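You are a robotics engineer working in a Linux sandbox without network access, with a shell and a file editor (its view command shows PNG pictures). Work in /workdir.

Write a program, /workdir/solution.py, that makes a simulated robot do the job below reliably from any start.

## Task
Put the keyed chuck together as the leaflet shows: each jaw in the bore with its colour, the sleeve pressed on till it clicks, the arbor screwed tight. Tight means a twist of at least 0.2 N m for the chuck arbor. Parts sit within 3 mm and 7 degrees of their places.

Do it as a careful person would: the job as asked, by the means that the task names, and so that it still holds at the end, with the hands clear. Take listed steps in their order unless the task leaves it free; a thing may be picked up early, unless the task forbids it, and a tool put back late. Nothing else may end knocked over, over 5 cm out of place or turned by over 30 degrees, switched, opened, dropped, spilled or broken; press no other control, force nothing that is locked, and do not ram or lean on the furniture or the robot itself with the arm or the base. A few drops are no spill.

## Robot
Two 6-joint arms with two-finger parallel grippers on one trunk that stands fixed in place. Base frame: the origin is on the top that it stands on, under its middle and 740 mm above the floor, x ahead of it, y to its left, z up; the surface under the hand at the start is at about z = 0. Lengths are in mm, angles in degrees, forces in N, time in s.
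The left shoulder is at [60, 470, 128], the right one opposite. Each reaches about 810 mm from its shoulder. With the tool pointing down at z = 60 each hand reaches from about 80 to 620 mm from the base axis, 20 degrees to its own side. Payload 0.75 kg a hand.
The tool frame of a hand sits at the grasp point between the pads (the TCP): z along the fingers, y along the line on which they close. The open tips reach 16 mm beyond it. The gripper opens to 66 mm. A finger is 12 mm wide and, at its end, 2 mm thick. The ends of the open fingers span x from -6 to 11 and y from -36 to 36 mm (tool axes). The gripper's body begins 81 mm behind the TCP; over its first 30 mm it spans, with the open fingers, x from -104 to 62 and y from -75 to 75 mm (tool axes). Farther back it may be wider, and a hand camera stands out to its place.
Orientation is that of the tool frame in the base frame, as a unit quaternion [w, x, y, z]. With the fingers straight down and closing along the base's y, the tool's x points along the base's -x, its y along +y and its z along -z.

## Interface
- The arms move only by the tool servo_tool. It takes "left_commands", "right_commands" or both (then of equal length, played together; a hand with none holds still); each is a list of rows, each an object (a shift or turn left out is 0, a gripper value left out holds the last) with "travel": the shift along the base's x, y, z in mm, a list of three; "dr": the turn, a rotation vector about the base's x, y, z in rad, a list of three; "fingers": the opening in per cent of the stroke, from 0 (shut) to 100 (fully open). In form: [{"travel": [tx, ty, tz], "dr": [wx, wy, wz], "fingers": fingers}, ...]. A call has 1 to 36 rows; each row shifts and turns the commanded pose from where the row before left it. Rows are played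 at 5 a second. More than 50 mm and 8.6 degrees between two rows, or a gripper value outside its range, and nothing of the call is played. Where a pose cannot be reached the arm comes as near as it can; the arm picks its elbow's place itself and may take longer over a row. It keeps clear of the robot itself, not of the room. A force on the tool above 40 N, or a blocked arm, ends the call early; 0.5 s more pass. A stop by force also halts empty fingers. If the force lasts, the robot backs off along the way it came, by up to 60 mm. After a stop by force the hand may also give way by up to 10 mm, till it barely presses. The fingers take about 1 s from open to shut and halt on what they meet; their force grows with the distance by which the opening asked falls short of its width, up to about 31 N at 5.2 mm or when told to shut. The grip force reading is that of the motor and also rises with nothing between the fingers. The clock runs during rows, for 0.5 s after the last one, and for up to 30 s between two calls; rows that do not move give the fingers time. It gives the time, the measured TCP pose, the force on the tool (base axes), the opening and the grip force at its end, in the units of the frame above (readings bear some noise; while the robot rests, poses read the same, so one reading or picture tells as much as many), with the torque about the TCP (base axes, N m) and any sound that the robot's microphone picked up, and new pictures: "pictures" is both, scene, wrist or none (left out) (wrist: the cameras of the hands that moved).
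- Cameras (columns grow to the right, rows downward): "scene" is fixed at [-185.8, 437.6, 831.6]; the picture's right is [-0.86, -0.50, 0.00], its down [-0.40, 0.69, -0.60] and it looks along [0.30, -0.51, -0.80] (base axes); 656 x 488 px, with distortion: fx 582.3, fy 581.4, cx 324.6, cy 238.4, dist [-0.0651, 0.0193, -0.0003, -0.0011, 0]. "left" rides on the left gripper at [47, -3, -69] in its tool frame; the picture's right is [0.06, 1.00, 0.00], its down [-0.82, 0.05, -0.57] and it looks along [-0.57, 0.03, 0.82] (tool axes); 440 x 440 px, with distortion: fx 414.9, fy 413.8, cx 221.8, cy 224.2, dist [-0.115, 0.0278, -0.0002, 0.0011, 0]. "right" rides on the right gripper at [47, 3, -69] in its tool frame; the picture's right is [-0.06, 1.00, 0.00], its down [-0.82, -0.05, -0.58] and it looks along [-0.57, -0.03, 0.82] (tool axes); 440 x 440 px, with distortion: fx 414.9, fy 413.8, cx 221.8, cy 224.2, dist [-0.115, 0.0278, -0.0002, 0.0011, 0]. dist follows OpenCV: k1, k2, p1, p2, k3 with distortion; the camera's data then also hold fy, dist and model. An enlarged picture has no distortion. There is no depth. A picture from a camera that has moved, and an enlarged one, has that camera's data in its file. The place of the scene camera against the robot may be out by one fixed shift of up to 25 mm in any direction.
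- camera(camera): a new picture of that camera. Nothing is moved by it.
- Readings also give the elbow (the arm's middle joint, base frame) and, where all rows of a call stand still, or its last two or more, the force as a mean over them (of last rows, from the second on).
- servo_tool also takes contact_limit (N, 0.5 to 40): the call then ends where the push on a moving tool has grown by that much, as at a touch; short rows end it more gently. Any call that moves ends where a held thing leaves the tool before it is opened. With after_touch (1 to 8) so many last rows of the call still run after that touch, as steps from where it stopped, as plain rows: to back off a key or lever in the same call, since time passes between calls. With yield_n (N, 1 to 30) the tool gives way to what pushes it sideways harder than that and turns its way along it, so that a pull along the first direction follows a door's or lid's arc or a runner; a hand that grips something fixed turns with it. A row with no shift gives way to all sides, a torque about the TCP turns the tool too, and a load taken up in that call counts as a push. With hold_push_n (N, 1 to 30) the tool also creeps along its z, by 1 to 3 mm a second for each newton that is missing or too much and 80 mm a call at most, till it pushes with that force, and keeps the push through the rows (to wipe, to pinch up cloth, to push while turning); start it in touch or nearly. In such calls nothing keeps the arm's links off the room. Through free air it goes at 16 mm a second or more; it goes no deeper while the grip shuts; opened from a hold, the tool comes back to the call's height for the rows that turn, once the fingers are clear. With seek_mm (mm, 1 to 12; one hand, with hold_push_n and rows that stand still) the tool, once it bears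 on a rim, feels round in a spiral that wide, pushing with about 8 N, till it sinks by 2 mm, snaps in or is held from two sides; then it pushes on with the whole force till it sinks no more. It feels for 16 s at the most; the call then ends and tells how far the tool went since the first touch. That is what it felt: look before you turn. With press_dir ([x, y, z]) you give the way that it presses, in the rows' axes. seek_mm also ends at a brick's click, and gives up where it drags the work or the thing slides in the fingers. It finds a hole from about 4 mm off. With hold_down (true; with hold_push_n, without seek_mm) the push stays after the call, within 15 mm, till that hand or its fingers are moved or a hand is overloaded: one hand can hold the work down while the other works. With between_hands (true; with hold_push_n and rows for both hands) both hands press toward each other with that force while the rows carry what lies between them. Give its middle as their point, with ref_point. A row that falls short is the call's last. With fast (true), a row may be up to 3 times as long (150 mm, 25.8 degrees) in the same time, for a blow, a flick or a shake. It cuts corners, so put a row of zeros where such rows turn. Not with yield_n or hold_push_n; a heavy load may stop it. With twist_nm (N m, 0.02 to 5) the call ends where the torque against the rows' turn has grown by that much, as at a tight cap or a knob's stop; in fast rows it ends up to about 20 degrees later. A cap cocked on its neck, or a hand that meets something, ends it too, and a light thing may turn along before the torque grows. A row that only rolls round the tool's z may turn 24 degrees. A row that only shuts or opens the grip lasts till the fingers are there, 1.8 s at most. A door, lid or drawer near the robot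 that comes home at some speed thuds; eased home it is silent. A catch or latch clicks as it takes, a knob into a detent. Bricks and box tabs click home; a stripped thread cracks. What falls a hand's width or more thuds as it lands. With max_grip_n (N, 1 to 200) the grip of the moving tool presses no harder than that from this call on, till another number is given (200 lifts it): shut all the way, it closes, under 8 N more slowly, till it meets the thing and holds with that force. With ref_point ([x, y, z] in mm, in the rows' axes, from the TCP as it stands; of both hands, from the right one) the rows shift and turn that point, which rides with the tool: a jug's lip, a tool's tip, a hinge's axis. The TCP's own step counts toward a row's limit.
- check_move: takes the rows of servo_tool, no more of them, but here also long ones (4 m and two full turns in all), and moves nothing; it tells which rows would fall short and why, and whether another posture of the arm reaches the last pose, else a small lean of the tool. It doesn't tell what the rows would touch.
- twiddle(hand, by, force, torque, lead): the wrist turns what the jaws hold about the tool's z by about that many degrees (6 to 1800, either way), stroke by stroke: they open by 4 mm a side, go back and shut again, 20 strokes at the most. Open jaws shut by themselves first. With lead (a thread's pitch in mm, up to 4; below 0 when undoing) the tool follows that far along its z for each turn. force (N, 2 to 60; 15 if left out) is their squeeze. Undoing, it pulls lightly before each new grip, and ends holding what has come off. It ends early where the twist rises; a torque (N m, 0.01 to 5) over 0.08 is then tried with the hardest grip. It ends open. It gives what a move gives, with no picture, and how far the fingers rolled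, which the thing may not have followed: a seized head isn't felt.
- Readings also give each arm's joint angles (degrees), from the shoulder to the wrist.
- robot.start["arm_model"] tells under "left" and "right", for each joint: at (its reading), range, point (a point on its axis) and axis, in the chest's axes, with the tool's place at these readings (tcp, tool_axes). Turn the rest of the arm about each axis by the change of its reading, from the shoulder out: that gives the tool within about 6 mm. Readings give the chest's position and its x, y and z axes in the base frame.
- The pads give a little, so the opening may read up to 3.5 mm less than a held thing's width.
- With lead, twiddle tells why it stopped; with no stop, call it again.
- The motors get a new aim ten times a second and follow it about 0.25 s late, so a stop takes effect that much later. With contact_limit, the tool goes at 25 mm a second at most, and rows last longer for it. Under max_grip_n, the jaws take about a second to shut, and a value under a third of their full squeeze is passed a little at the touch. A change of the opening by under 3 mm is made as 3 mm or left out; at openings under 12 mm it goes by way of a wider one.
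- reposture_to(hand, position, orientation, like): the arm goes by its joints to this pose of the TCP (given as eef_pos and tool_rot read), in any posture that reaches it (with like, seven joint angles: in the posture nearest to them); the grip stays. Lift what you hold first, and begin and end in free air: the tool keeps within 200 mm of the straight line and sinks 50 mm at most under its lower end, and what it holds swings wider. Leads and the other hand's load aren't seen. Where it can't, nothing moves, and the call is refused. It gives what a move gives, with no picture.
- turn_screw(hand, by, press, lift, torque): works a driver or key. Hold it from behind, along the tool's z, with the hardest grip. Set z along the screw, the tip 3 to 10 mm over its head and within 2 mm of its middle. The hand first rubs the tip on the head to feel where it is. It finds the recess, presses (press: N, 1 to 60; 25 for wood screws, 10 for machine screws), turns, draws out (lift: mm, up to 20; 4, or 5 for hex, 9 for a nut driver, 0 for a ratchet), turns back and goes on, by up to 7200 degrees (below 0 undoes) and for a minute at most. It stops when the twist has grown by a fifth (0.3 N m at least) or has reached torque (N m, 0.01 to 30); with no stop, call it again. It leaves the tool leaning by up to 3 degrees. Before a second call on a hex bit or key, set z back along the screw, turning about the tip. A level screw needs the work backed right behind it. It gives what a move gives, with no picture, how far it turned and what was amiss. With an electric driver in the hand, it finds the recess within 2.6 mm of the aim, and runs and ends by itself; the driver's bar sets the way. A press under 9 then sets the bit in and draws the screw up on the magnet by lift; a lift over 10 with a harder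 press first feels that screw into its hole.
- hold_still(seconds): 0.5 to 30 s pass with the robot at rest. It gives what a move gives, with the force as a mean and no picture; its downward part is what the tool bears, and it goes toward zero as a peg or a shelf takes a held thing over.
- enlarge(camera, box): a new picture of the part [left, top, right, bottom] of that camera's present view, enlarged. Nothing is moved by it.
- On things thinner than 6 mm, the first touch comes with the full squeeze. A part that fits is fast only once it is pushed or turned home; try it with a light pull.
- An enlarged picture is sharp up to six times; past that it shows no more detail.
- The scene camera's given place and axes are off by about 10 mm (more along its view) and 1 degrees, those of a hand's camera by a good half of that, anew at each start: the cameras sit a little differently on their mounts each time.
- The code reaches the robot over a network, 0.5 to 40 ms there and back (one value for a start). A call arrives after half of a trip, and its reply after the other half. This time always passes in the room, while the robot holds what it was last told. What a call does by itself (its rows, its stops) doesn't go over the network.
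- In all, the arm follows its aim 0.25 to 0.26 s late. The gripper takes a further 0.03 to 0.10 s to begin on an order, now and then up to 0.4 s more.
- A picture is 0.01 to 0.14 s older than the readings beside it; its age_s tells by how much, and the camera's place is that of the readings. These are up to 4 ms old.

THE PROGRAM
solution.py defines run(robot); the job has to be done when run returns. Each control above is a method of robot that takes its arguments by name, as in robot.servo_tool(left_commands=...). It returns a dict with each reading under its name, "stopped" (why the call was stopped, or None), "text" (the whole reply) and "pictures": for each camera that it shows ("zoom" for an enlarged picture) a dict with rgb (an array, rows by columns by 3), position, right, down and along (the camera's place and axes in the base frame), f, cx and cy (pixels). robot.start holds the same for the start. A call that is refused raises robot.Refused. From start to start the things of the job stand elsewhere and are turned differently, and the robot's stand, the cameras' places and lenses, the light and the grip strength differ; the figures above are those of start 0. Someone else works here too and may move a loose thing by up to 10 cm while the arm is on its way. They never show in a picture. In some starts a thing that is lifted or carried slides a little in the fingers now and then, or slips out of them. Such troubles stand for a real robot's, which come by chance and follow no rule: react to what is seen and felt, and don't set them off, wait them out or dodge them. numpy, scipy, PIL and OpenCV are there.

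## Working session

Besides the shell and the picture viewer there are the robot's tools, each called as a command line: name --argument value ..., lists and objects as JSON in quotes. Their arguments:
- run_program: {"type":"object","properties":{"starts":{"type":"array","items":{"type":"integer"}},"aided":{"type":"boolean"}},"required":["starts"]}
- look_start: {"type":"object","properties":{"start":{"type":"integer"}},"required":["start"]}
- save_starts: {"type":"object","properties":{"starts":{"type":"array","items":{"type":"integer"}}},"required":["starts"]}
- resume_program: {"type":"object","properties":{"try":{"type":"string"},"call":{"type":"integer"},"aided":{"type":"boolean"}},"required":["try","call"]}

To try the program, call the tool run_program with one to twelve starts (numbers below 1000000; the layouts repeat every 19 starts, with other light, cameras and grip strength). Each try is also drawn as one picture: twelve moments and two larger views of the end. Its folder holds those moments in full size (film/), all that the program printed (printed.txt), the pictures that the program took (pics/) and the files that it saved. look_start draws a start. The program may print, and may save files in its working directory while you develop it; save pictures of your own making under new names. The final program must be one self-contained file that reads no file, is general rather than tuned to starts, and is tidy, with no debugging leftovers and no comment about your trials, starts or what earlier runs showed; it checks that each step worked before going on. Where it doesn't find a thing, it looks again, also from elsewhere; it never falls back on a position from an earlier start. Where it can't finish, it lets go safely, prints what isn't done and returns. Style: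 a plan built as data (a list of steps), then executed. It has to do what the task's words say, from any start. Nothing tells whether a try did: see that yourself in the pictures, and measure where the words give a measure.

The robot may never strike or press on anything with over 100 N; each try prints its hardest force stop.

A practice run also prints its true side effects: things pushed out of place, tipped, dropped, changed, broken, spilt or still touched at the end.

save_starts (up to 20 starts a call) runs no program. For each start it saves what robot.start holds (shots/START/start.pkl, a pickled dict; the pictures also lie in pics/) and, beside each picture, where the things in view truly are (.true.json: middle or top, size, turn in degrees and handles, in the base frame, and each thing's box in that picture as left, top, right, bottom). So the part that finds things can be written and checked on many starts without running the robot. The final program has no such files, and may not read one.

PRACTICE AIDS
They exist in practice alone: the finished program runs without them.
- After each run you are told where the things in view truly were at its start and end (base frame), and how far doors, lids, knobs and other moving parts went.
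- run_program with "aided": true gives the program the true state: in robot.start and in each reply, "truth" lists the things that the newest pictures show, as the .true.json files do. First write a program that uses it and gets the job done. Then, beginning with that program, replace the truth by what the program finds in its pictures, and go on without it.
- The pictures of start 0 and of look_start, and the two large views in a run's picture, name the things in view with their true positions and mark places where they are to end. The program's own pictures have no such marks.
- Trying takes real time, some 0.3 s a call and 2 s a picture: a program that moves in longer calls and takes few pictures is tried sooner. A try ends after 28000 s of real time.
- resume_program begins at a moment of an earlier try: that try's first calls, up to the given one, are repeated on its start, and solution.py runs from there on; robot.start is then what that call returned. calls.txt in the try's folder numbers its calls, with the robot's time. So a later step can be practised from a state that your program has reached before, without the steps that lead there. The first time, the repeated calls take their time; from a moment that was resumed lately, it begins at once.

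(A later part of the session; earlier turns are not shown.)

```bash
cd /workdir && sed -n 1,195p src/c_vision.py
```

```text
# ---------------------------------------------------------------- pictures


def sample(image, uv):
    uv = np.asarray(uv, np.float32)
    flat = uv.reshape(-1, uv.shape[-2], 2)
    out = cv2.remap(image, flat[..., 0], flat[..., 1], cv2.INTER_LINEAR, borderMode=cv2.BORDER_REPLICATE)
    return out.reshape(uv.shape[:-1] + image.shape[2:])


def ramp(value, low, high):
    return np.clip((value - low) / (high - low), 0, 1)


def facing(tone, blur):
    """For eight directions, how clearly an edge lies across it within about `blur` pixels."""
    tone = cv2.GaussianBlur(tone, (0, 0), max(.5, blur / 4))
    gx, gy = (cv2.Sobel(tone, -1, *order) / 8 for order in ((1, 0), (0, 1)))
    xx, xy, yy = (gx * gx).sum(2), (gx * gy).sum(2), (gy * gy).sum(2)
    slopes = [np.sqrt(np.abs(xx * c * c + 2 * xy * c * s + yy * s * s))
              for c, s in np.float32([(np.cos(a), np.sin(a)) for a in np.arange(8) * np.pi / 8])]
    disc, maps = cv2.getStructuringElement(cv2.MORPH_ELLIPSE, (2 * int(blur / 2) + 1,) * 2), []
    for k, across in enumerate(slopes):
        clear = np.clip((across - 1.5 * slopes[k - 4] - .004) / (across + .02), 0, 1)
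        maps.append(cv2.GaussianBlur(cv2.dilate(clear, disc), (0, 0), max(.4, blur / 3)))
    return np.array(maps) - .7 * np.mean(maps, 0)


def direction_bins(normal):
    return np.int32(np.round(np.arctan2(normal[..., 1], normal[..., 0]) / (np.pi / 8))) % 8


class View:
    """One picture with its lens, the camera's pose, and the (shape, pose) pairs that the hand puts in front of it."""

    def __init__(self, picture, pose):
        self.rgb, self.pose, self.covers = np.asarray(picture['rgb']), pose, []
        self.size = np.array(self.rgb.shape[1::-1])
        self.focal = np.array([picture['f'], picture.get('fy', picture['f'])])
        self.centre = np.array([picture['cx'], picture['cy']])
        self.dist = np.array(picture.get('dist', [0] * 5), float)
        self.tone = cv2.GaussianBlur(np.log(self.rgb.astype(np.float32) + 25), (0, 0), .7)

    def paints(self):
        """For each paint, how much each pixel looks like it (up to 1; below 0 for a wrong colour)."""
        red, green, blue = self.tone.transpose(2, 0, 1)
        warm, gold = red - green, green - blue
        plain = (np.abs(warm) < .12) & (np.abs(gold + .03) < .14) & (self.rgb.max(2) < 245) & (green > 4.5)
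        warm, gold = (chroma - np.float32(np.median(np.r_[chroma[plain], np.zeros(2000)])) for chroma in (warm, gold))
        hues = {'red': ramp(warm - np.abs(gold), .1, .28), 'yellow': ramp(gold - 1.2 * np.abs(warm - .05), .28, .48),
                'blue': ramp(-warm - gold, .2, .36) * ramp(blue, 4.4, 4.7)}
        return {**{name: 2 * hue - sum(hues.values()) for name, hue in hues.items()},
                'grey': ramp(np.abs(warm + gold - .05), .38, .24), 'dark': ramp(green, 4.9, 4.5)}

    def facing(self):
        return facing(self.tone, 3)

    def finger_edges(self):
        fingers, grip = self.covers[0]
        return self.project(apply(grip, fingers.curves[:, :3]))

    def project(self, points):
        points = (points - self.pose[:3, 3]) @ self.pose[:3, :3]
        x = np.clip(points[..., :2] / np.maximum(points[..., 2:], 1), -1.5, 1.5)
        k1, k2, p1, p2, _ = self.dist
        a, b = x[..., :1], x[..., 1:]
        r2 = a * a + b * b
        x = x * (1 + k1 * r2 + k2 * r2 ** 2) + np.concatenate(
            [2 * p1 * a * b + p2 * (r2 + 2 * a * a), p1 * (r2 + 2 * b * b) + 2 * p2 * a * b], -1)
        return x * self.focal + self.centre

    def ray(self, uv):
        x = cv2.undistortPoints(np.reshape((uv - self.centre) / self.focal, (1, 1, 2)), np.eye(3), self.dist)
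        return self.pose[:3, :3] @ unit(np.r_[x.ravel(), 1])

    def at_height(self, uv, z):
        way = self.ray(uv)
        return self.pose[:3, 3] + way * (z - self.pose[2, 3]) / min(way[2], -.05)

    def blobs(self, paint, least, most):
        count, _, stats, centres = cv2.connectedComponentsWithStats(np.uint8(self.paints[paint] > .5))
        return [centres[k] for k in range(1, count) if least <= stats[k, cv2.CC_STAT_AREA] <= most]

    def holds(self, uv, margin=3):
        return ((uv > margin) & (uv < self.size - 1 - margin)).all(-1)

    def shows(self, points, covers):
        seen = self.holds(self.project(points)) & (points[:, 2] > -3)
        for shape, pose in [*covers, *self.covers]:
            back = inv(pose)
            seen[seen] = ~shape.hides(apply(back, points[seen]), apply(back, self.pose[:3, 3]))
        return seen

    def outline(self, shape, pose, covers=()):
        """The shape's edges that this picture should show; covers are (shape, pose) pairs that may hide it."""
        edges = shape.edges(apply(inv(pose), self.pose[:3, 3]))
        return edges[self.shows(apply(pose, edges[:, :3]), [(shape, pose), *covers])]

    def normals(self, edges, pose):
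        edges = placed(pose, edges)
        uv = self.project(edges[:, :3])
        along = unit(self.project(edges[:, :3] + .01 * edges[:, 3:]) - uv)
        return uv, np.c_[-along[:, 1], along[:, 0]]

    def nearest_edges(self, uv, normal, reach):
        """Offset along each normal to the likeliest edge within reach pixels, and that edge's contrast."""
        steps = np.arange(-reach - 1, reach + 1.01, .5)
        grid = uv[:, None] + normal[:, None] * steps[:, None]
        along = np.c_[normal[:, 1], -normal[:, 0]][:, None]
        tone = sum(sample(self.tone, grid + k * along) for k in (-2, -1, 0, 1, 2)) / 5
        slope = norm(tone[:, 2:] - tone[:, :-2], axis=2)
        a, b, c, steps = slope[:, :-2], slope[:, 1:-1], slope[:, 2:], steps[2:-2]
        merit = np.sqrt(np.minimum(b, .4)) * (b >= a) * (b >= c) * np.exp(-1.5 * (steps / reach) ** 2)
        best = np.arange(len(uv)), merit.argmax(1)
        fine = .25 * (a[best] - c[best]) / np.minimum(a[best] - 2 * b[best] + c[best], -1e-6)
        return steps[best[1]] + np.clip(fine, -.5, .5), b[best] * (merit[best] > 0)

    def pull(self, edges, pose, reach):
        """Normal equations for the step (in the shape's frame) that lays its edges on the picture's."""
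        if len(edges) < 4:
            return np.zeros((6, 6)), np.zeros(6)
        uv, normal = self.normals(edges, pose)
        offset, contrast = self.nearest_edges(uv, normal, reach)
        points = apply(pose, edges[:, :3])
        moved = [self.project(points + .01 * axis) - uv for axis in pose[:3, :3].T]
        slope = np.stack([(move * normal).sum(1) / .01 for move in moved], 1)
        jacobian = np.c_[np.cross(edges[:, :3], slope), slope]
        weight = ramp(contrast, .02, .06) / (1 + (3 * offset / reach) ** 2) / reach ** 2
        return jacobian.T * weight @ jacobian, jacobian.T * weight @ offset

    def slide(self, shape, pose, pixels, covers=(), scales=(1,)):
        """The pose, shifted across and along the view, whose edges fit best."""
        edges, eye = self.outline(shape, pose, covers), self.pose[:3, 3]
        maps = np.pad(self.facing, ((0, 0), (pixels,) * 2, (pixels,) * 2))
        sight, best = apply(pose, shape.middle) - eye, (0, pose)
        for scale in scales:
            trial = shift(sight * (scale - 1)) @ pose
            uv, normal = self.normals(edges, trial)
            inside = self.holds(uv, 0)
            score = np.zeros((2 * pixels + 1,) * 2, np.float32)
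            for (u, v), k in zip(np.int32(uv[inside] + .5), direction_bins(normal[inside])):
                score += maps[k, v:v + 2 * pixels + 1, u:u + 2 * pixels + 1]
            if score.max() > best[0]:
                move = np.array(np.unravel_index(score.argmax(), score.shape))[::-1] - pixels
                way, level = self.ray(self.project(eye + sight) + move), self.pose[:3, 2]
                best = score.max(), shift((way * (sight @ level) / (way @ level) - sight) * scale) @ trial
        return best[1]

    def agreement(self, edges, pose):
        """For each edge, how well the picture shows it just there and in that direction (0 to 1)."""
        if not len(edges):
            return np.zeros(0)
        uv, normal = self.normals(edges, pose)
        offset, contrast = self.nearest_edges(uv, normal, 3)
        there, along = uv + normal * offset[:, None], np.c_[normal[:, 1], -normal[:, 0]]
        across, lengthwise = (norm(sample(self.tone, there + way) - sample(self.tone, there - way), axis=1)
                              for way in (normal, along))
        return ramp(contrast, .02, .05) * np.exp(-(offset / 1.4) ** 2) * ramp(lengthwise / (across + 1e-6), 1, .4)

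    def painted(self, shape, pose, covers=()):
        """For each visible point of the skin, how well it has its paint."""
        marks = [np.zeros(0)]
        for paint, points in shape.skin.items():
            points = apply(pose, points)
            points = points[self.shows(points, [(shape, pose), *covers])]
            if len(points):
                marks.append(sample(self.paints[paint], self.project(points)))
        return np.concatenate(marks)


Match = collections.namedtuple('Match', 'pose share paint count information')


def stiffness(shape, pose, spread, axes=np.eye(3)):
    """The weight matrix of a doubt (degrees, mm; one or three of each, along the axes) about a shape's middle."""
    to_middle = np.block([[np.eye(3), np.zeros((3, 3))], [np.cross(shape.middle, np.eye(3)), np.eye(3)]])
    carry = np.kron(np.eye(2), axes.T @ pose[:3, :3]) @ to_middle
    return carry.T / np.r_[np.radians(spread[0]) * np.ones(3), spread[1] * np.ones(3)] ** 2 @ carry


def fit(views, shape, pose, spread, covers=(), reaches=(8, 5, 3, 2), axes=np.eye(3), slop=(.15, .5), guess=None):
    """Lays a shape's edges on those of the pictures, each of which may be off by the slop.

    The Match tells the share of the visible edges and of the paint that the pictures bear out.
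    """
    prior, tie, believed = stiffness(shape, pose, spread, axes), stiffness(shape, pose, slop), pose
    pose, own = pose if guess is None else guess, np.zeros((len(views), 6))
    for i, reach in enumerate(reaches):
        if i % 2 == 0:
            outlines = [view.outline(shape, pose, covers) for view in views]
```

run_program --starts '[161,163,164,165,166,150,151,152]'

```text
start 161: the program ran to its end; ended at 2161 s after 902 calls; force stops 0; side effects: none; picture: runs/074_start161/film.png
truly, at the start (base frame, mm): chuck body on its stand middle [172.0, 23.0, 50.0], turned -62.0 degrees; red chuck jaw middle [184.0, 296.0, 36.0], turned -95.0 degrees; yellow chuck jaw middle [180.0, 241.0, 36.0], turned -95.0 degrees; blue chuck jaw middle [175.0, 186.0, 36.0], turned -95.0 degrees; split nut half middle [35.0, 244.0, 12.0], turned 160.0 degrees; split nut half middle [132.0, 204.0, 14.0], turned 0.0 degrees; back ring middle [124.0, -229.0, 20.0], turned -100.0 degrees; knurled sleeve middle [176.0, -110.0, 28.0], turned 84.0 degrees; chuck arbor middle [6.0, -202.0, 13.0], turned 50.0 degrees; chuck leaflet middle [404.0, 92.0, 133.0], turned -93.0 degrees; sleeve board middle [171.0, -189.0, 13.0], turned -100.0 degrees; jaw board middle [135.0, 245.0, 16.0], turned -95.0 degrees
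truly, at the end (base frame, mm): chuck body on its stand middle [172.0, 23.0, 50.0], turned -62.0 degrees; red chuck jaw middle [183.0, 29.0, 56.0], turned -156.0 degrees; blue chuck jaw middle [171.0, 10.0, 56.0], turned 32.0 degrees; split nut half middle [166.0, 34.0, 67.0], turned 118.0 degrees; split nut half middle [177.0, 12.0, 67.0], turned -63.0 degrees; back ring middle [172.0, 23.0, 99.0], turned -96.0 degrees; knurled sleeve middle [172.0, 23.0, 76.0], turned -163.0 degrees; chuck arbor middle [172.0, 23.0, 120.0], turned -113.0 degrees; jaw board middle [135.0, 246.0, 16.0], turned -94.0 degrees; sleeve board middle [171.0, -189.0, 13.0], turned -100.0 degrees; chuck leaflet middle [404.0, 92.0, 133.0], turned -93.0 degrees
first nut half: the first nut half is no longer where it was
second nut half: the left arm was stopped: stopped in row 17 (left hand): the held thing left the tool; the commanded pose is now the measured one
second nut half: the left arm was stopped: stopped in row 10 (left hand): the held thing left the tool; the commanded pose is now the measured one
second nut half: the left arm was stopped: stopped in row 18 (left hand): the held thing left the tool; the commanded pose is now the measured one
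second nut half: the second nut half does not come to lie so that it can be fitted
the chuck is assembled

start 163: the program ran to its end; ended at 1466 s after 637 calls; force stops 0; side effects: none; picture: runs/074_start163/film.png
truly, at the start (base frame, mm): chuck body on its stand middle [181.0, 42.0, 50.0], turned -39.0 degrees; red chuck jaw middle [186.0, 296.0, 36.0], turned -95.0 degrees; yellow chuck jaw middle [180.0, 241.0, 36.0], turned -95.0 degrees; blue chuck jaw middle [175.0, 186.0, 36.0], turned -95.0 degrees; split nut half middle [128.0, 337.0, 13.0], turned 18.0 degrees; split nut half middle [45.0, 246.0, 13.0], turned 108.0 degrees; back ring middle [54.0, -237.0, 20.0], turned -110.0 degrees; knurled sleeve middle [51.0, -151.0, 28.0], turned -54.0 degrees; chuck arbor middle [120.0, -249.0, 22.0], turned 88.0 degrees; chuck leaflet middle [399.0, 2.0, 133.0], turned -84.0 degrees; jaw board middle [136.0, 245.0, 16.0], turned -95.0 degrees; sleeve board middle [108.0, -205.0, 13.0], turned -110.0 degrees
truly, at the end (base frame, mm): chuck body on its stand middle [181.0, 43.0, 50.0], turned -39.0 degrees; red chuck jaw middle [189.0, 52.0, 56.0], turned 177.0 degrees; blue chuck jaw middle [185.0, 31.0, 56.0], turned -130.0 degrees; split nut half middle [191.0, 35.0, 67.0], turned -40.0 degrees; split nut half middle [171.0, 51.0, 67.0], turned 139.0 degrees; back ring middle [181.0, 42.0, 99.0], turned -114.0 degrees; knurled sleeve middle [181.0, 43.0, 76.0], turned -52.0 degrees; chuck arbor middle [181.0, 43.0, 120.0], turned -82.0 degrees; jaw board middle [136.0, 244.0, 16.0], turned -96.0 degrees; sleeve board middle [108.0, -205.0, 13.0], turned -110.0 degrees
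first nut half: the left arm was stopped: stopped in row 6 (left hand): the held thing left the tool; the commanded pose is now the measured one
first nut half: the left arm was stopped: out of reach
first nut half: the left arm was stopped: stopped in row 14 (left hand): the held thing left the tool; the commanded pose is now the measured one
the chuck is assembled

start 164: the program ran to its end; ended at 1199 s after 534 calls; force stops 0; side effects: none; picture: runs/074_start164/film.png
truly, at the start (base frame, mm): chuck body on its stand middle [188.0, 10.0, 50.0], turned -9.0 degrees; red chuck jaw middle [210.0, 253.0, 36.0], turned -83.0 degrees; yellow chuck jaw middle [217.0, 198.0, 36.0], turned -83.0 degrees; blue chuck jaw middle [223.0, 143.0, 36.0], turned -83.0 degrees; split nut half middle [98.0, 167.0, 14.0], turned -23.0 degrees; split nut half middle [131.0, 289.0, 11.0], turned 112.0 degrees; back ring middle [116.0, -224.0, 20.0], turned -92.0 degrees; knurled sleeve middle [175.0, -118.0, 28.0], turned 173.0 degrees; chuck arbor middle [216.0, -288.0, 14.0], turned -97.0 degrees; chuck leaflet middle [401.0, -13.0, 133.0], turned -92.0 degrees; jaw board middle [172.0, 193.0, 16.0], turned -83.0 degrees; sleeve board middle [158.0, -178.0, 13.0], turned -92.0 degrees
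truly, at the end (base frame, mm): chuck body on its stand middle [188.0, 10.0, 50.0], turned -9.0 degrees; red chuck jaw middle [189.0, 23.0, 56.0], turned -98.0 degrees; blue chuck jaw middle [198.0, 2.0, 56.0], turned 78.0 degrees; split nut half middle [200.0, 9.0, 67.0], turned -9.0 degrees; split nut half middle [175.0, 12.0, 67.0], turned 173.0 degrees; back ring middle [187.0, 10.0, 99.0], turned -111.0 degrees; knurled sleeve middle [188.0, 10.0, 76.0], turned 133.0 degrees; chuck arbor middle [188.0, 10.0, 120.0], turned -84.0 degrees; jaw board middle [172.0, 193.0, 16.0], turned -83.0 degrees; sleeve board middle [158.0, -178.0, 13.0], turned -92.0 degrees
the chuck is assembled

start 165: the program ran to its end; ended at 1249 s after 549 calls; force stops 0; side effects: none; picture: runs/074_start165/film.png
truly, at the start (base frame, mm): chuck body on its stand middle [163.0, 1.0, 50.0], turned -157.0 degrees; red chuck jaw middle [168.0, 278.0, 36.0], turned -83.0 degrees; yellow chuck jaw middle [175.0, 223.0, 36.0], turned -83.0 degrees; blue chuck jaw middle [181.0, 169.0, 36.0], turned -83.0 degrees; split nut half middle [109.0, 293.0, 14.0], turned -148.0 degrees; split nut half middle [80.0, 203.0, 14.0], turned -47.0 degrees; back ring middle [39.0, -267.0, 20.0], turned -77.0 degrees; knurled sleeve middle [81.0, -167.0, 28.0], turned -170.0 degrees; chuck arbor middle [117.0, -281.0, 22.0], turned -159.0 degrees; chuck leaflet middle [379.0, 44.0, 133.0], turned -86.0 degrees; jaw board middle [130.0, 218.0, 16.0], turned -83.0 degrees; sleeve board middle [67.0, -211.0, 13.0], turned -77.0 degrees
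truly, at the end (base frame, mm): chuck body on its stand middle [163.0, 1.0, 50.0], turned -157.0 degrees; red chuck jaw middle [168.0, -10.0, 56.0], turned -101.0 degrees; yellow chuck jaw middle [170.0, 12.0, 56.0], turned 167.0 degrees; split nut half middle [151.0, -2.0, 67.0], turned -160.0 degrees; split nut half middle [174.0, 6.0, 67.0], turned 23.0 degrees; back ring middle [162.0, 1.0, 99.0], turned -58.0 degrees; knurled sleeve middle [163.0, 1.0, 76.0], turned -157.0 degrees; chuck arbor middle [163.0, 1.0, 120.0], turned -37.0 degrees; jaw board middle [129.0, 219.0, 16.0], turned -83.0 degrees; sleeve board middle [67.0, -211.0, 13.0], turned -77.0 degrees; chuck leaflet middle [380.0, 44.0, 133.0], turned -86.0 degrees
the chuck is assembled

start 166: the program ran to its end; ended at 1271 s after 569 calls; force stops 0; side effects: none; picture: runs/074_start166/film.png
truly, at the start (base frame, mm): chuck body on its stand middle [186.0, 7.0, 50.0], turned 79.0 degrees; red chuck jaw middle [211.0, 252.0, 36.0], turned -110.0 degrees; yellow chuck jaw middle [192.0, 200.0, 36.0], turned -110.0 degrees; blue chuck jaw middle [173.0, 149.0, 36.0], turned -110.0 degrees; split nut half middle [217.0, 297.0, 12.0], turned 83.0 degrees; split nut half middle [80.0, 296.0, 13.0], turned -109.0 degrees; back ring middle [119.0, -232.0, 20.0], turned -93.0 degrees; knurled sleeve middle [68.0, -165.0, 28.0], turned 10.0 degrees; chuck arbor middle [171.0, -270.0, 22.0], turned 105.0 degrees; chuck leaflet middle [398.0, 72.0, 133.0], turned -93.0 degrees; sleeve board middle [161.0, -186.0, 13.0], turned -93.0 degrees; jaw board middle [150.0, 216.0, 16.0], turned -110.0 degrees
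truly, at the end (base frame, mm): chuck body on its stand middle [185.0, 7.0, 50.0], turned 78.0 degrees; red chuck jaw middle [173.0, 9.0, 56.0], turned -163.0 degrees; blue chuck jaw middle [194.0, 16.0, 56.0], turned 28.0 degrees; split nut half middle [183.0, -5.0, 67.0], turned -103.0 degrees; split nut half middle [189.0, 19.0, 67.0], turned 77.0 degrees; back ring middle [186.0, 7.0, 99.0], turned -99.0 degrees; knurled sleeve middle [185.0, 7.0, 76.0], turned 27.0 degrees; chuck arbor middle [185.0, 7.0, 120.0], turned -98.0 degrees; jaw board middle [149.0, 217.0, 16.0], turned -110.0 degrees; sleeve board middle [161.0, -186.0, 13.0], turned -93.0 degrees; chuck leaflet middle [398.0, 72.0, 133.0], turned -93.0 degrees
first nut half: the left arm was stopped: stopped in row 8 (left hand): the held thing left the tool; the commanded pose is now the measured one
the chuck is assembled

start 150: the program ran to its end; ended at 1338 s after 608 calls; force stops 0; side effects: none; picture: runs/074_start150/film.png
truly, at the start (base frame, mm): chuck body on its stand middle [139.0, -25.0, 50.0], turned -43.0 degrees; red chuck jaw middle [128.0, 236.0, 36.0], turned -96.0 degrees; yellow chuck jaw middle [123.0, 181.0, 36.0], turned -96.0 degrees; blue chuck jaw middle [117.0, 127.0, 36.0], turned -96.0 degrees; split nut half middle [-4.0, 255.0, 14.0], turned -151.0 degrees; split nut half middle [173.0, 292.0, 5.0], turned -102.0 degrees; back ring middle [75.0, -302.0, 20.0], turned -76.0 degrees; knurled sleeve middle [106.0, -207.0, 28.0], turned 134.0 degrees; chuck arbor middle [151.0, -358.0, 13.0], turned -14.0 degrees; chuck leaflet middle [356.0, -93.0, 133.0], turned -95.0 degrees; sleeve board middle [102.0, -245.0, 13.0], turned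 -76.0 degrees
truly, at the end (base frame, mm): chuck body on its stand middle [169.0, -21.0, 50.0], turned -41.0 degrees; red chuck jaw middle [177.0, -12.0, 56.0], turned 138.0 degrees; yellow chuck jaw middle [156.0, -19.0, 56.0], turned 168.0 degrees; split nut half middle [178.0, -29.0, 67.0], turned -40.0 degrees; split nut half middle [159.0, -13.0, 67.0], turned 138.0 degrees; back ring middle [169.0, -22.0, 99.0], turned -56.0 degrees; knurled sleeve middle [169.0, -21.0, 76.0], turned 142.0 degrees; chuck arbor middle [169.0, -21.0, 120.0], turned -79.0 degrees; sleeve board middle [102.0, -245.0, 13.0], turned -76.0 degrees; jaw board middle [78.0, 187.0, 16.0], turned -96.0 degrees; chuck leaflet middle [356.0, -93.0, 133.0], turned -95.0 degrees
first nut half: the left arm was stopped: stopped in row 5 (left hand): the held thing left the tool; the commanded pose is now the measured one
the chuck is assembled

start 151: the program ran to its end; ended at 1241 s after 544 calls; force stops 0; side effects: none; picture: runs/074_start151/film.png
truly, at the start (base frame, mm): chuck body on its stand middle [142.0, 23.0, 50.0], turned -114.0 degrees; red chuck jaw middle [206.0, 285.0, 36.0], turned -92.0 degrees; yellow chuck jaw middle [204.0, 230.0, 36.0], turned -92.0 degrees; blue chuck jaw middle [202.0, 175.0, 36.0], turned -92.0 degrees; split nut half middle [149.0, 195.0, 14.0], turned 50.0 degrees; split nut half middle [90.0, 132.0, 12.0], turned 112.0 degrees; back ring middle [105.0, -233.0, 20.0], turned -90.0 degrees; knurled sleeve middle [158.0, -101.0, 28.0], turned 172.0 degrees; chuck arbor middle [211.0, -200.0, 39.0], turned -64.0 degrees; chuck leaflet middle [405.0, 59.0, 133.0], turned -91.0 degrees; jaw board middle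 [159.0, 231.0, 16.0], turned -92.0 degrees; sleeve board middle [145.0, -185.0, 13.0], turned -90.0 degrees
truly, at the end (base frame, mm): chuck body on its stand middle [142.0, 23.0, 50.0], turned -114.0 degrees; red chuck jaw middle [153.0, 18.0, 56.0], turned 42.0 degrees; yellow chuck jaw middle [140.0, 36.0, 56.0], turned -110.0 degrees; split nut half middle [136.0, 11.0, 67.0], turned -114.0 degrees; split nut half middle [147.0, 34.0, 67.0], turned 68.0 degrees; back ring middle [142.0, 23.0, 99.0], turned -117.0 degrees; knurled sleeve middle [142.0, 23.0, 76.0], turned -135.0 degrees; chuck arbor middle [142.0, 23.0, 120.0], turned -88.0 degrees; jaw board middle [159.0, 232.0, 16.0], turned -92.0 degrees; sleeve board middle [145.0, -185.0, 13.0], turned -90.0 degrees; chuck leaflet middle [405.0, 59.0, 133.0], turned -91.0 degrees
the chuck is assembled

start 152: the program ran to its end; ended at 1158 s after 513 calls; force stops 0; side effects: none; picture: runs/074_start152/film.png
truly, at the start (base frame, mm): chuck body on its stand middle [135.0, 22.0, 50.0], turned 128.0 degrees; red chuck jaw middle [205.0, 283.0, 36.0], turned -95.0 degrees; yellow chuck jaw middle [200.0, 228.0, 36.0], turned -95.0 degrees; blue chuck jaw middle [194.0, 173.0, 36.0], turned -95.0 degrees; split nut half middle [52.0, 167.0, 14.0], turned 13.0 degrees; split nut half middle [223.0, 325.0, 11.0], turned 131.0 degrees; back ring middle [87.0, -223.0, 20.0], turned -89.0 degrees; knurled sleeve middle [47.0, -125.0, 28.0], turned -100.0 degrees; chuck arbor middle [184.0, -288.0, 16.0], turned -89.0 degrees; chuck leaflet middle [388.0, 28.0, 133.0], turned -94.0 degrees; jaw board middle [155.0, 232.0, 16.0], turned -95.0 degrees; sleeve board middle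 [126.0, -175.0, 13.0], turned -89.0 degrees
truly, at the end (base frame, mm): chuck body on its stand middle [135.0, 22.0, 50.0], turned 128.0 degrees; red chuck jaw middle [125.0, 15.0, 56.0], turned 13.0 degrees; yellow chuck jaw middle [147.0, 18.0, 56.0], turned 7.0 degrees; blue chuck jaw middle [133.0, 35.0, 56.0], turned 9.0 degrees; split nut half middle [143.0, 13.0, 67.0], turned -50.0 degrees; split nut half middle [127.0, 32.0, 67.0], turned 129.0 degrees; back ring middle [135.0, 23.0, 99.0], turned -110.0 degrees; knurled sleeve middle [135.0, 22.0, 76.0], turned -71.0 degrees; chuck arbor middle [135.0, 22.0, 120.0], turned -52.0 degrees; jaw board middle [155.0, 232.0, 16.0], turned -95.0 degrees; sleeve board middle [126.0, -175.0, 13.0], turned -89.0 degrees
the chuck is assembled
```

View /workdir/runs/074_start161/film.png

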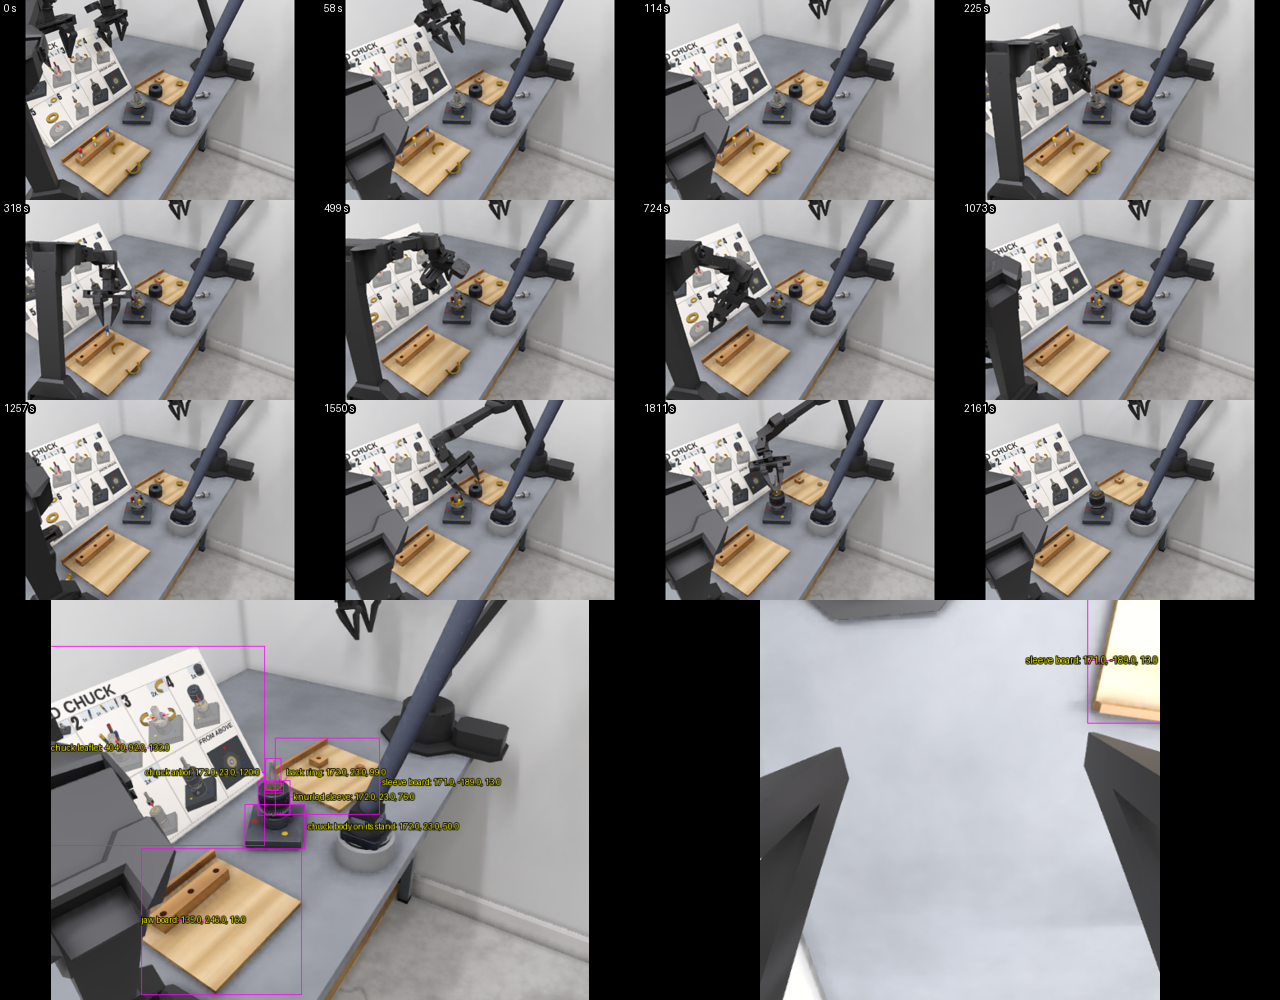

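```bash
cd /workdir && head -3 runs/074_start161/calls.txt; for s in 161 163 166 150; do echo == $s; grep -n -B7 -A1 "left the tool" runs/074_start$s/calls.txt | cut -c1-220; done; ls runs/074_start161/pics | wc -l
```

```text
1 4.1 s servo_tool
2 8.2 s servo_tool
3 10.8 s servo_tool
== 161
== 163
== 166
== 150
498
```

```bash
cd /workdir
for s in 161 163 166 150; do echo == $s; grep -v "servo_tool$" runs/074_start$s/calls.txt | grep -v "camera$" | cut -c1-200 | head -30; done; ls runs/074_start161/pics | head -20; cat src/f_hand.py
```

```text
== 161
268 607.6 s check_move
323 766.6 s check_move
325 779.2 s check_move
368 896.9 s check_move
413 999.3 s check_move
438 1072.9 s check_move
470 1159.5 s check_move
472 1190.8 s check_move
497 1249.9 s check_move
520 1312.4 s check_move
553 1385.1 s check_move
576 1427.8 s check_move
577 1428.4 s check_move
610 1491.1 s enlarge
613 1495.7 s enlarge
626 1527.7 s enlarge
629 1531.0 s enlarge
758 1770.7 s check_move
== 163
240 549.2 s check_move
254 594.3 s check_move
341 792.0 s check_move
397 902.3 s enlarge
400 907.4 s enlarge
411 931.9 s enlarge
414 937.2 s enlarge
== 166
182 416.0 s check_move
230 511.4 s check_move
318 690.3 s enlarge
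321 694.8 s enlarge
331 713.6 s enlarge
334 717.7 s enlarge
== 150
315 707.0 s enlarge
318 711.3 s enlarge
330 738.5 s enlarge
333 744.4 s enlarge
399 864.0 s check_move
439 930.2 s check_move
440 931.8 s check_move
442 941.7 s check_move
465 985.9 s check_move
000_left.json
000_left.png
000_right.json
000_right.png
000_scene.json
000_scene.png
005_left.json
005_left.png
007_left.json
007_left.png
010_left.json
010_left.png
012_left.json
012_left.png
015_left.json
015_left.png
018_left.json
018_left.png
020_left.json
020_left.png


# ---------------------------------------------------------------- one arm with its gripper and camera

STROKE = 66
REAR_ROOM = {'left': 190, 'right': 114}
DOWN = frame(np.diag([-1., 1, -1]))


class Trouble(Exception):
    """Something did not go as planned; the step is taken up again from what is seen."""


def read_pose(reply, name):
    w, x, y, z = reply[name + '_tool_rot']
    return frame(Rotation.from_quat([x, y, z, w]).as_matrix(), reply[name + '_eef_pos'])


def camera_pose(picture):
    axes = np.array([picture['right'], picture['down'], picture['along']]).T
    return frame(Rotation.from_matrix(axes).as_matrix(), picture['position'])


def row_between(a, b, count=1):
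    """The row that, played so many times, takes the tool from one pose to the other."""
    return {'travel': ((b - a)[:3, 3] / count).tolist(), 'dr': (rotvec(b @ inv(a)) / count).tolist()}


class Hand:
    """Works in true poses of the grip, whose frame is tied to the fingertips as the camera sees them.

    A moving joint trails its command by the friction band; `slack` is how far it trails now.
    """
    SPRINGS, BAND = np.radians([260, 260, 300, 55, 55, 30]), np.array([.15, .64, .3, .2, .22, .15])
    SAG = np.array([0, .1, .09, .3, .1, 0])

    def __init__(self, robot, name, sounds):
        self.robot, self.name, self.side, self.sounds = robot, name, SIDES[name], sounds
        mount = inv(read_pose(robot.start, name)) @ camera_pose(robot.start['pictures'][name])
        self.model, self.eye = ArmModel(self.side, mount), mount
        self.slack, self.held, self.hold, self.balks = np.zeros(6), None, None, []
        self.read(robot.start)

    def read(self, reply):
        self.q = joints_for(self.side, read_pose(reply, self.name))
        self.width, self.reply = reply[self.name + '_width'], reply
        self.gripping = reply[self.name + '_grip_force'] > 2.5
        self.propped = reply[self.name + '_contact_force'][2] > 11

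    def listen(self, reply):
        """Notes the sounds of the sleeve, which snaps on and pops off."""
        self.sounds.extend(re.findall(r'\b(?:snap|pop)\b', reply['text'].lower()))

    @property
    def pose(self):
        return self.pose_at(self.q)

    def pose_at(self, q):
        return self.model.camera(q) @ inv(self.eye)

    def joints(self, pose):
        return self.model.readings(pose @ self.eye, exact=pose.ndim == 2)

    def margin(self, q):
        """How many degrees keep the joints from their limits, and the upper arm from the wall behind it."""
        rear = -UPPER_ARM[2] * np.sin(np.radians(q[..., :2])).prod(-1)
        return np.minimum(joint_margin(q), (REAR_ROOM[self.name] - rear) / 4)

    def reachable(self, pose):
        """The pose, leant about the fingertips as little as it takes to keep the joints within their ranges."""
        tips = apply(pose, 12 * Z)
        poses = np.array([turn(axis, lean, tips) @ pose for lean in range(9)
                          for axis in (Y, self.side * -X, -Y, self.side * X)])
        return poses[(self.margin(self.joints(poses)) > -.6).argmax()]

    def misgivings(self, q):
        """A cost for joint angles near those at which something went wrong."""
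        return sum(3 * ramp(np.abs(q - balk).max(-1), 22, 6) for balk in self.balks)

    def slopes(self, point):
        """Turn (rad) and shift of a point of the grip, per degree of each joint."""
        _, frames, axes = chain(self.side, self.q)
        return twists(shift(apply(self.pose, point)), axes, frames[:, :3, 3])

    def order(self, q):
        """The tool pose to be commanded for the arm to sag to these joint angles."""
        return chain(self.side, q - self.SAG * weight_torques(self.side, q))[0]

    def may_go(self, pose, width):
        """Whether the robot lets the hand come to a pose from behind, or would keep it off the arm's base."""
        if norm((pose[:3, 3] - shoulder(self.side))[:2]) > 200:
            return True
        if abs(self.width - width) > 3:
            self.spread(width)
        behind = self.joints(pose @ shift(0, 0, -40))
        poses = [self.order(q) for q in (*np.linspace(self.q, behind, 4), self.joints(pose))]
        rows = [row_between(a, b) for a, b in zip(poses, poses[1:])]
        return 'fall short' not in self.robot.check_move(**{self.name + '_commands': rows})['text']

    def send(self, commands, fingers=None, **options):
        """Plays joint commands as rows; tells whether all of them were played."""
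        rows, last = [], self.order(self.q + self.slack)
        for command in commands:
            pose = self.order(command)
            distance, degrees = gap(pose, last)
            count = 1 + int(max(distance / 49, degrees / 8.4))
            rows += count * [row_between(last, pose, count)]
            last = pose
        if fingers is not None:
            rows[:1] = [{**(rows[0] if rows else {}), 'fingers': float(np.clip(100 * fingers / STROKE, 0, 100))}]
        aim = commands[-1] if len(commands) else self.q + self.slack
        for first in range(0, len(rows), 36):
            batch = {self.name + '_commands': rows[first:first + 36]}
            self.read(self.robot.servo_tool(**batch, pictures='none', **options))
            self.listen(self.reply)
            if self.reply['stopped'] or 'out of reach' in self.reply['text']:
                self.slack = np.zeros(6)
                return False
        self.slack = aim - self.q
        return True

    def play(self, path, pace=35, touching=False, push=None, **options):
        """Follows joint waypoints at `pace` mm a row, allowing for friction. Unless `touching`, the way is to be free.

        `push` is a (force, point of the grip) that builds up on the way.
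        """
        steps, start = [self.q], self.q
        if self.margin(np.array(path)).min() < min(-1.6, self.margin(self.q) - .5):
            raise Trouble('a pose is out of reach')
        for goal in path:
            distance, degrees = gap(chain(self.side, steps[-1])[0], chain(self.side, goal)[0])
            count = 1 + int(max(distance, degrees * 5, np.abs(goal - steps[-1]).max() * 5) / pace)
            steps += list(np.linspace(steps[-1], goal, count + 1)[1:])
        if pace > 10 and len(steps) > 2:
            steps[-1:] = [goal + share * (steps[-2] - goal) for share in (.4, .12, 0)]
        lead, turned, commands = np.zeros(6), self.q, []
        load = np.zeros(6) if push is None else np.degrees(self.slopes(push[1])[3:].T @ push[0]) / 1000 / self.SPRINGS
        for i, q in enumerate(steps[1:], 1):
            moving = np.abs(q - turned) > .04
            lead, turned = np.where(moving, np.sign(q - turned) * self.BAND, lead), np.where(moving, q, turned)
            commands.append(q + lead + load * i / (len(steps) - 1))
        whole = self.send(commands + commands[-1:] * 2 + [goal + load], **options)
        if not touching:
            if not whole:
                self.balks.append(goal)
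                raise Trouble('the %s arm was stopped: %s' % (self.name, self.reply['stopped'] or 'out of reach'))
            if not self.propped:
                self.slack = np.clip(self.slack, -self.BAND, self.BAND) / 2 * (np.abs(self.q - start).max() < 3)
        return whole

    def straight(self, *poses, step=8):
        """Joint waypoints along straight lines from here through the poses."""
        path, last = [], self.pose
        for pose in poses:
            count = 1 + int(max(gap(pose, last)) / step)
            path += [self.joints(blend(last, pose, k / count)) for k in range(1, count + 1)]
            last = pose
        return path

    def miss(self, pose, point):
        return apply(pose, point) - apply(self.pose, point)

    def settle(self, pose, point=(0, 0, 10), within=.6, tries=9, weights=(1, 1, .5)):
        """Nudges the joints till a point of the grip is where the pose puts it; returns how far off it stays.

        A joint that moves at all slips by a little more or less than asked, so as few are moved as will do.
        A hand that comes no nearer is held up by something, and stops pushing.
        """
        scale, offs, strain = np.r_[np.degrees([.45] * 3), weights], [0, 0], np.zeros(6)
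        for left in range(tries, -1, -1):
            error = scale * np.r_[rotvec(pose @ inv(self.pose)), self.miss(pose, point)]
            offs.append(norm(error[3:]))
            if self.propped or min(offs[-3:]) > max(2.5, .6 * offs[-3]) or norm(self.slopes(point)[3:] @ strain) > 3.5:
                self.slack += strain
                self.relax()
                break
            if not left or offs[-1] < within * (1 if left > 3 else 1.5) and norm(error[:3]) < .75:
                break
            options, slopes = [], scale[:, None] * self.slopes(point)
            for moved in itertools.islice(itertools.product((0, 1), repeat=6), 1, None):
                some = slopes * moved
                step = np.linalg.solve(some.T @ some + .03 * np.eye(6), some.T @ error)
                options.append((np.sum((error - some @ step) ** 2) + np.sum((.16 * some) ** 2), step.tolist()))
            goal = self.q + min(options)[1]
            self.play([goal], pace=9)
            strain += goal - self.q - self.slack
        return offs[-1]

    def relax(self):
        """Takes off whatever push is left."""
        self.send([self.q])

    def take(self, part, grasp, hold):
        self.held, self.grasp, self.hold, self.first_hold, self.clarity = part, grasp, hold, hold, 0

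    def lost_hold(self):
        return not self.gripping or self.width < max(self.grasp.width - 5, .8)

    def spread(self, width):
        self.send([], fingers=width, max_grip_n=200)

    def squeeze(self, force):
        self.send([], fingers=0, max_grip_n=force)

    def look(self):
        return self.view_in(self.robot.camera(camera=self.name), self.name)

    def enlarge(self, view, point, radius):
        """An enlarged view of what lies round a point in the present one."""
        half = min(view.focal[0] * radius / norm(point - view.pose[:3, 3]), 150)
        middle = np.clip(view.project(point), half, view.size - 1 - half)
        box = np.int32([*(middle - half), *(middle + half)]).tolist()
        return self.view_in(self.robot.enlarge(camera=self.name, box=box), 'zoom')

    def view_in(self, reply, name):
        self.listen(reply)
        picture = reply['pictures'][name]
        view = View(picture, None)
        view.hand, view.picture, view.width = self, picture, self.width
        view.q = joints_for(self.side, camera_pose(picture) @ inv(self.model.mount))
        return self.place_view(view)

    def place_view(self, view):
        """Sets a view's pose and covers by what is now known of the arm."""
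        view.grip = self.pose_at(view.q)
        view.pose, view.covers = view.grip @ self.eye, [(fingers_shape(view.width), view.grip)]
        return view
```

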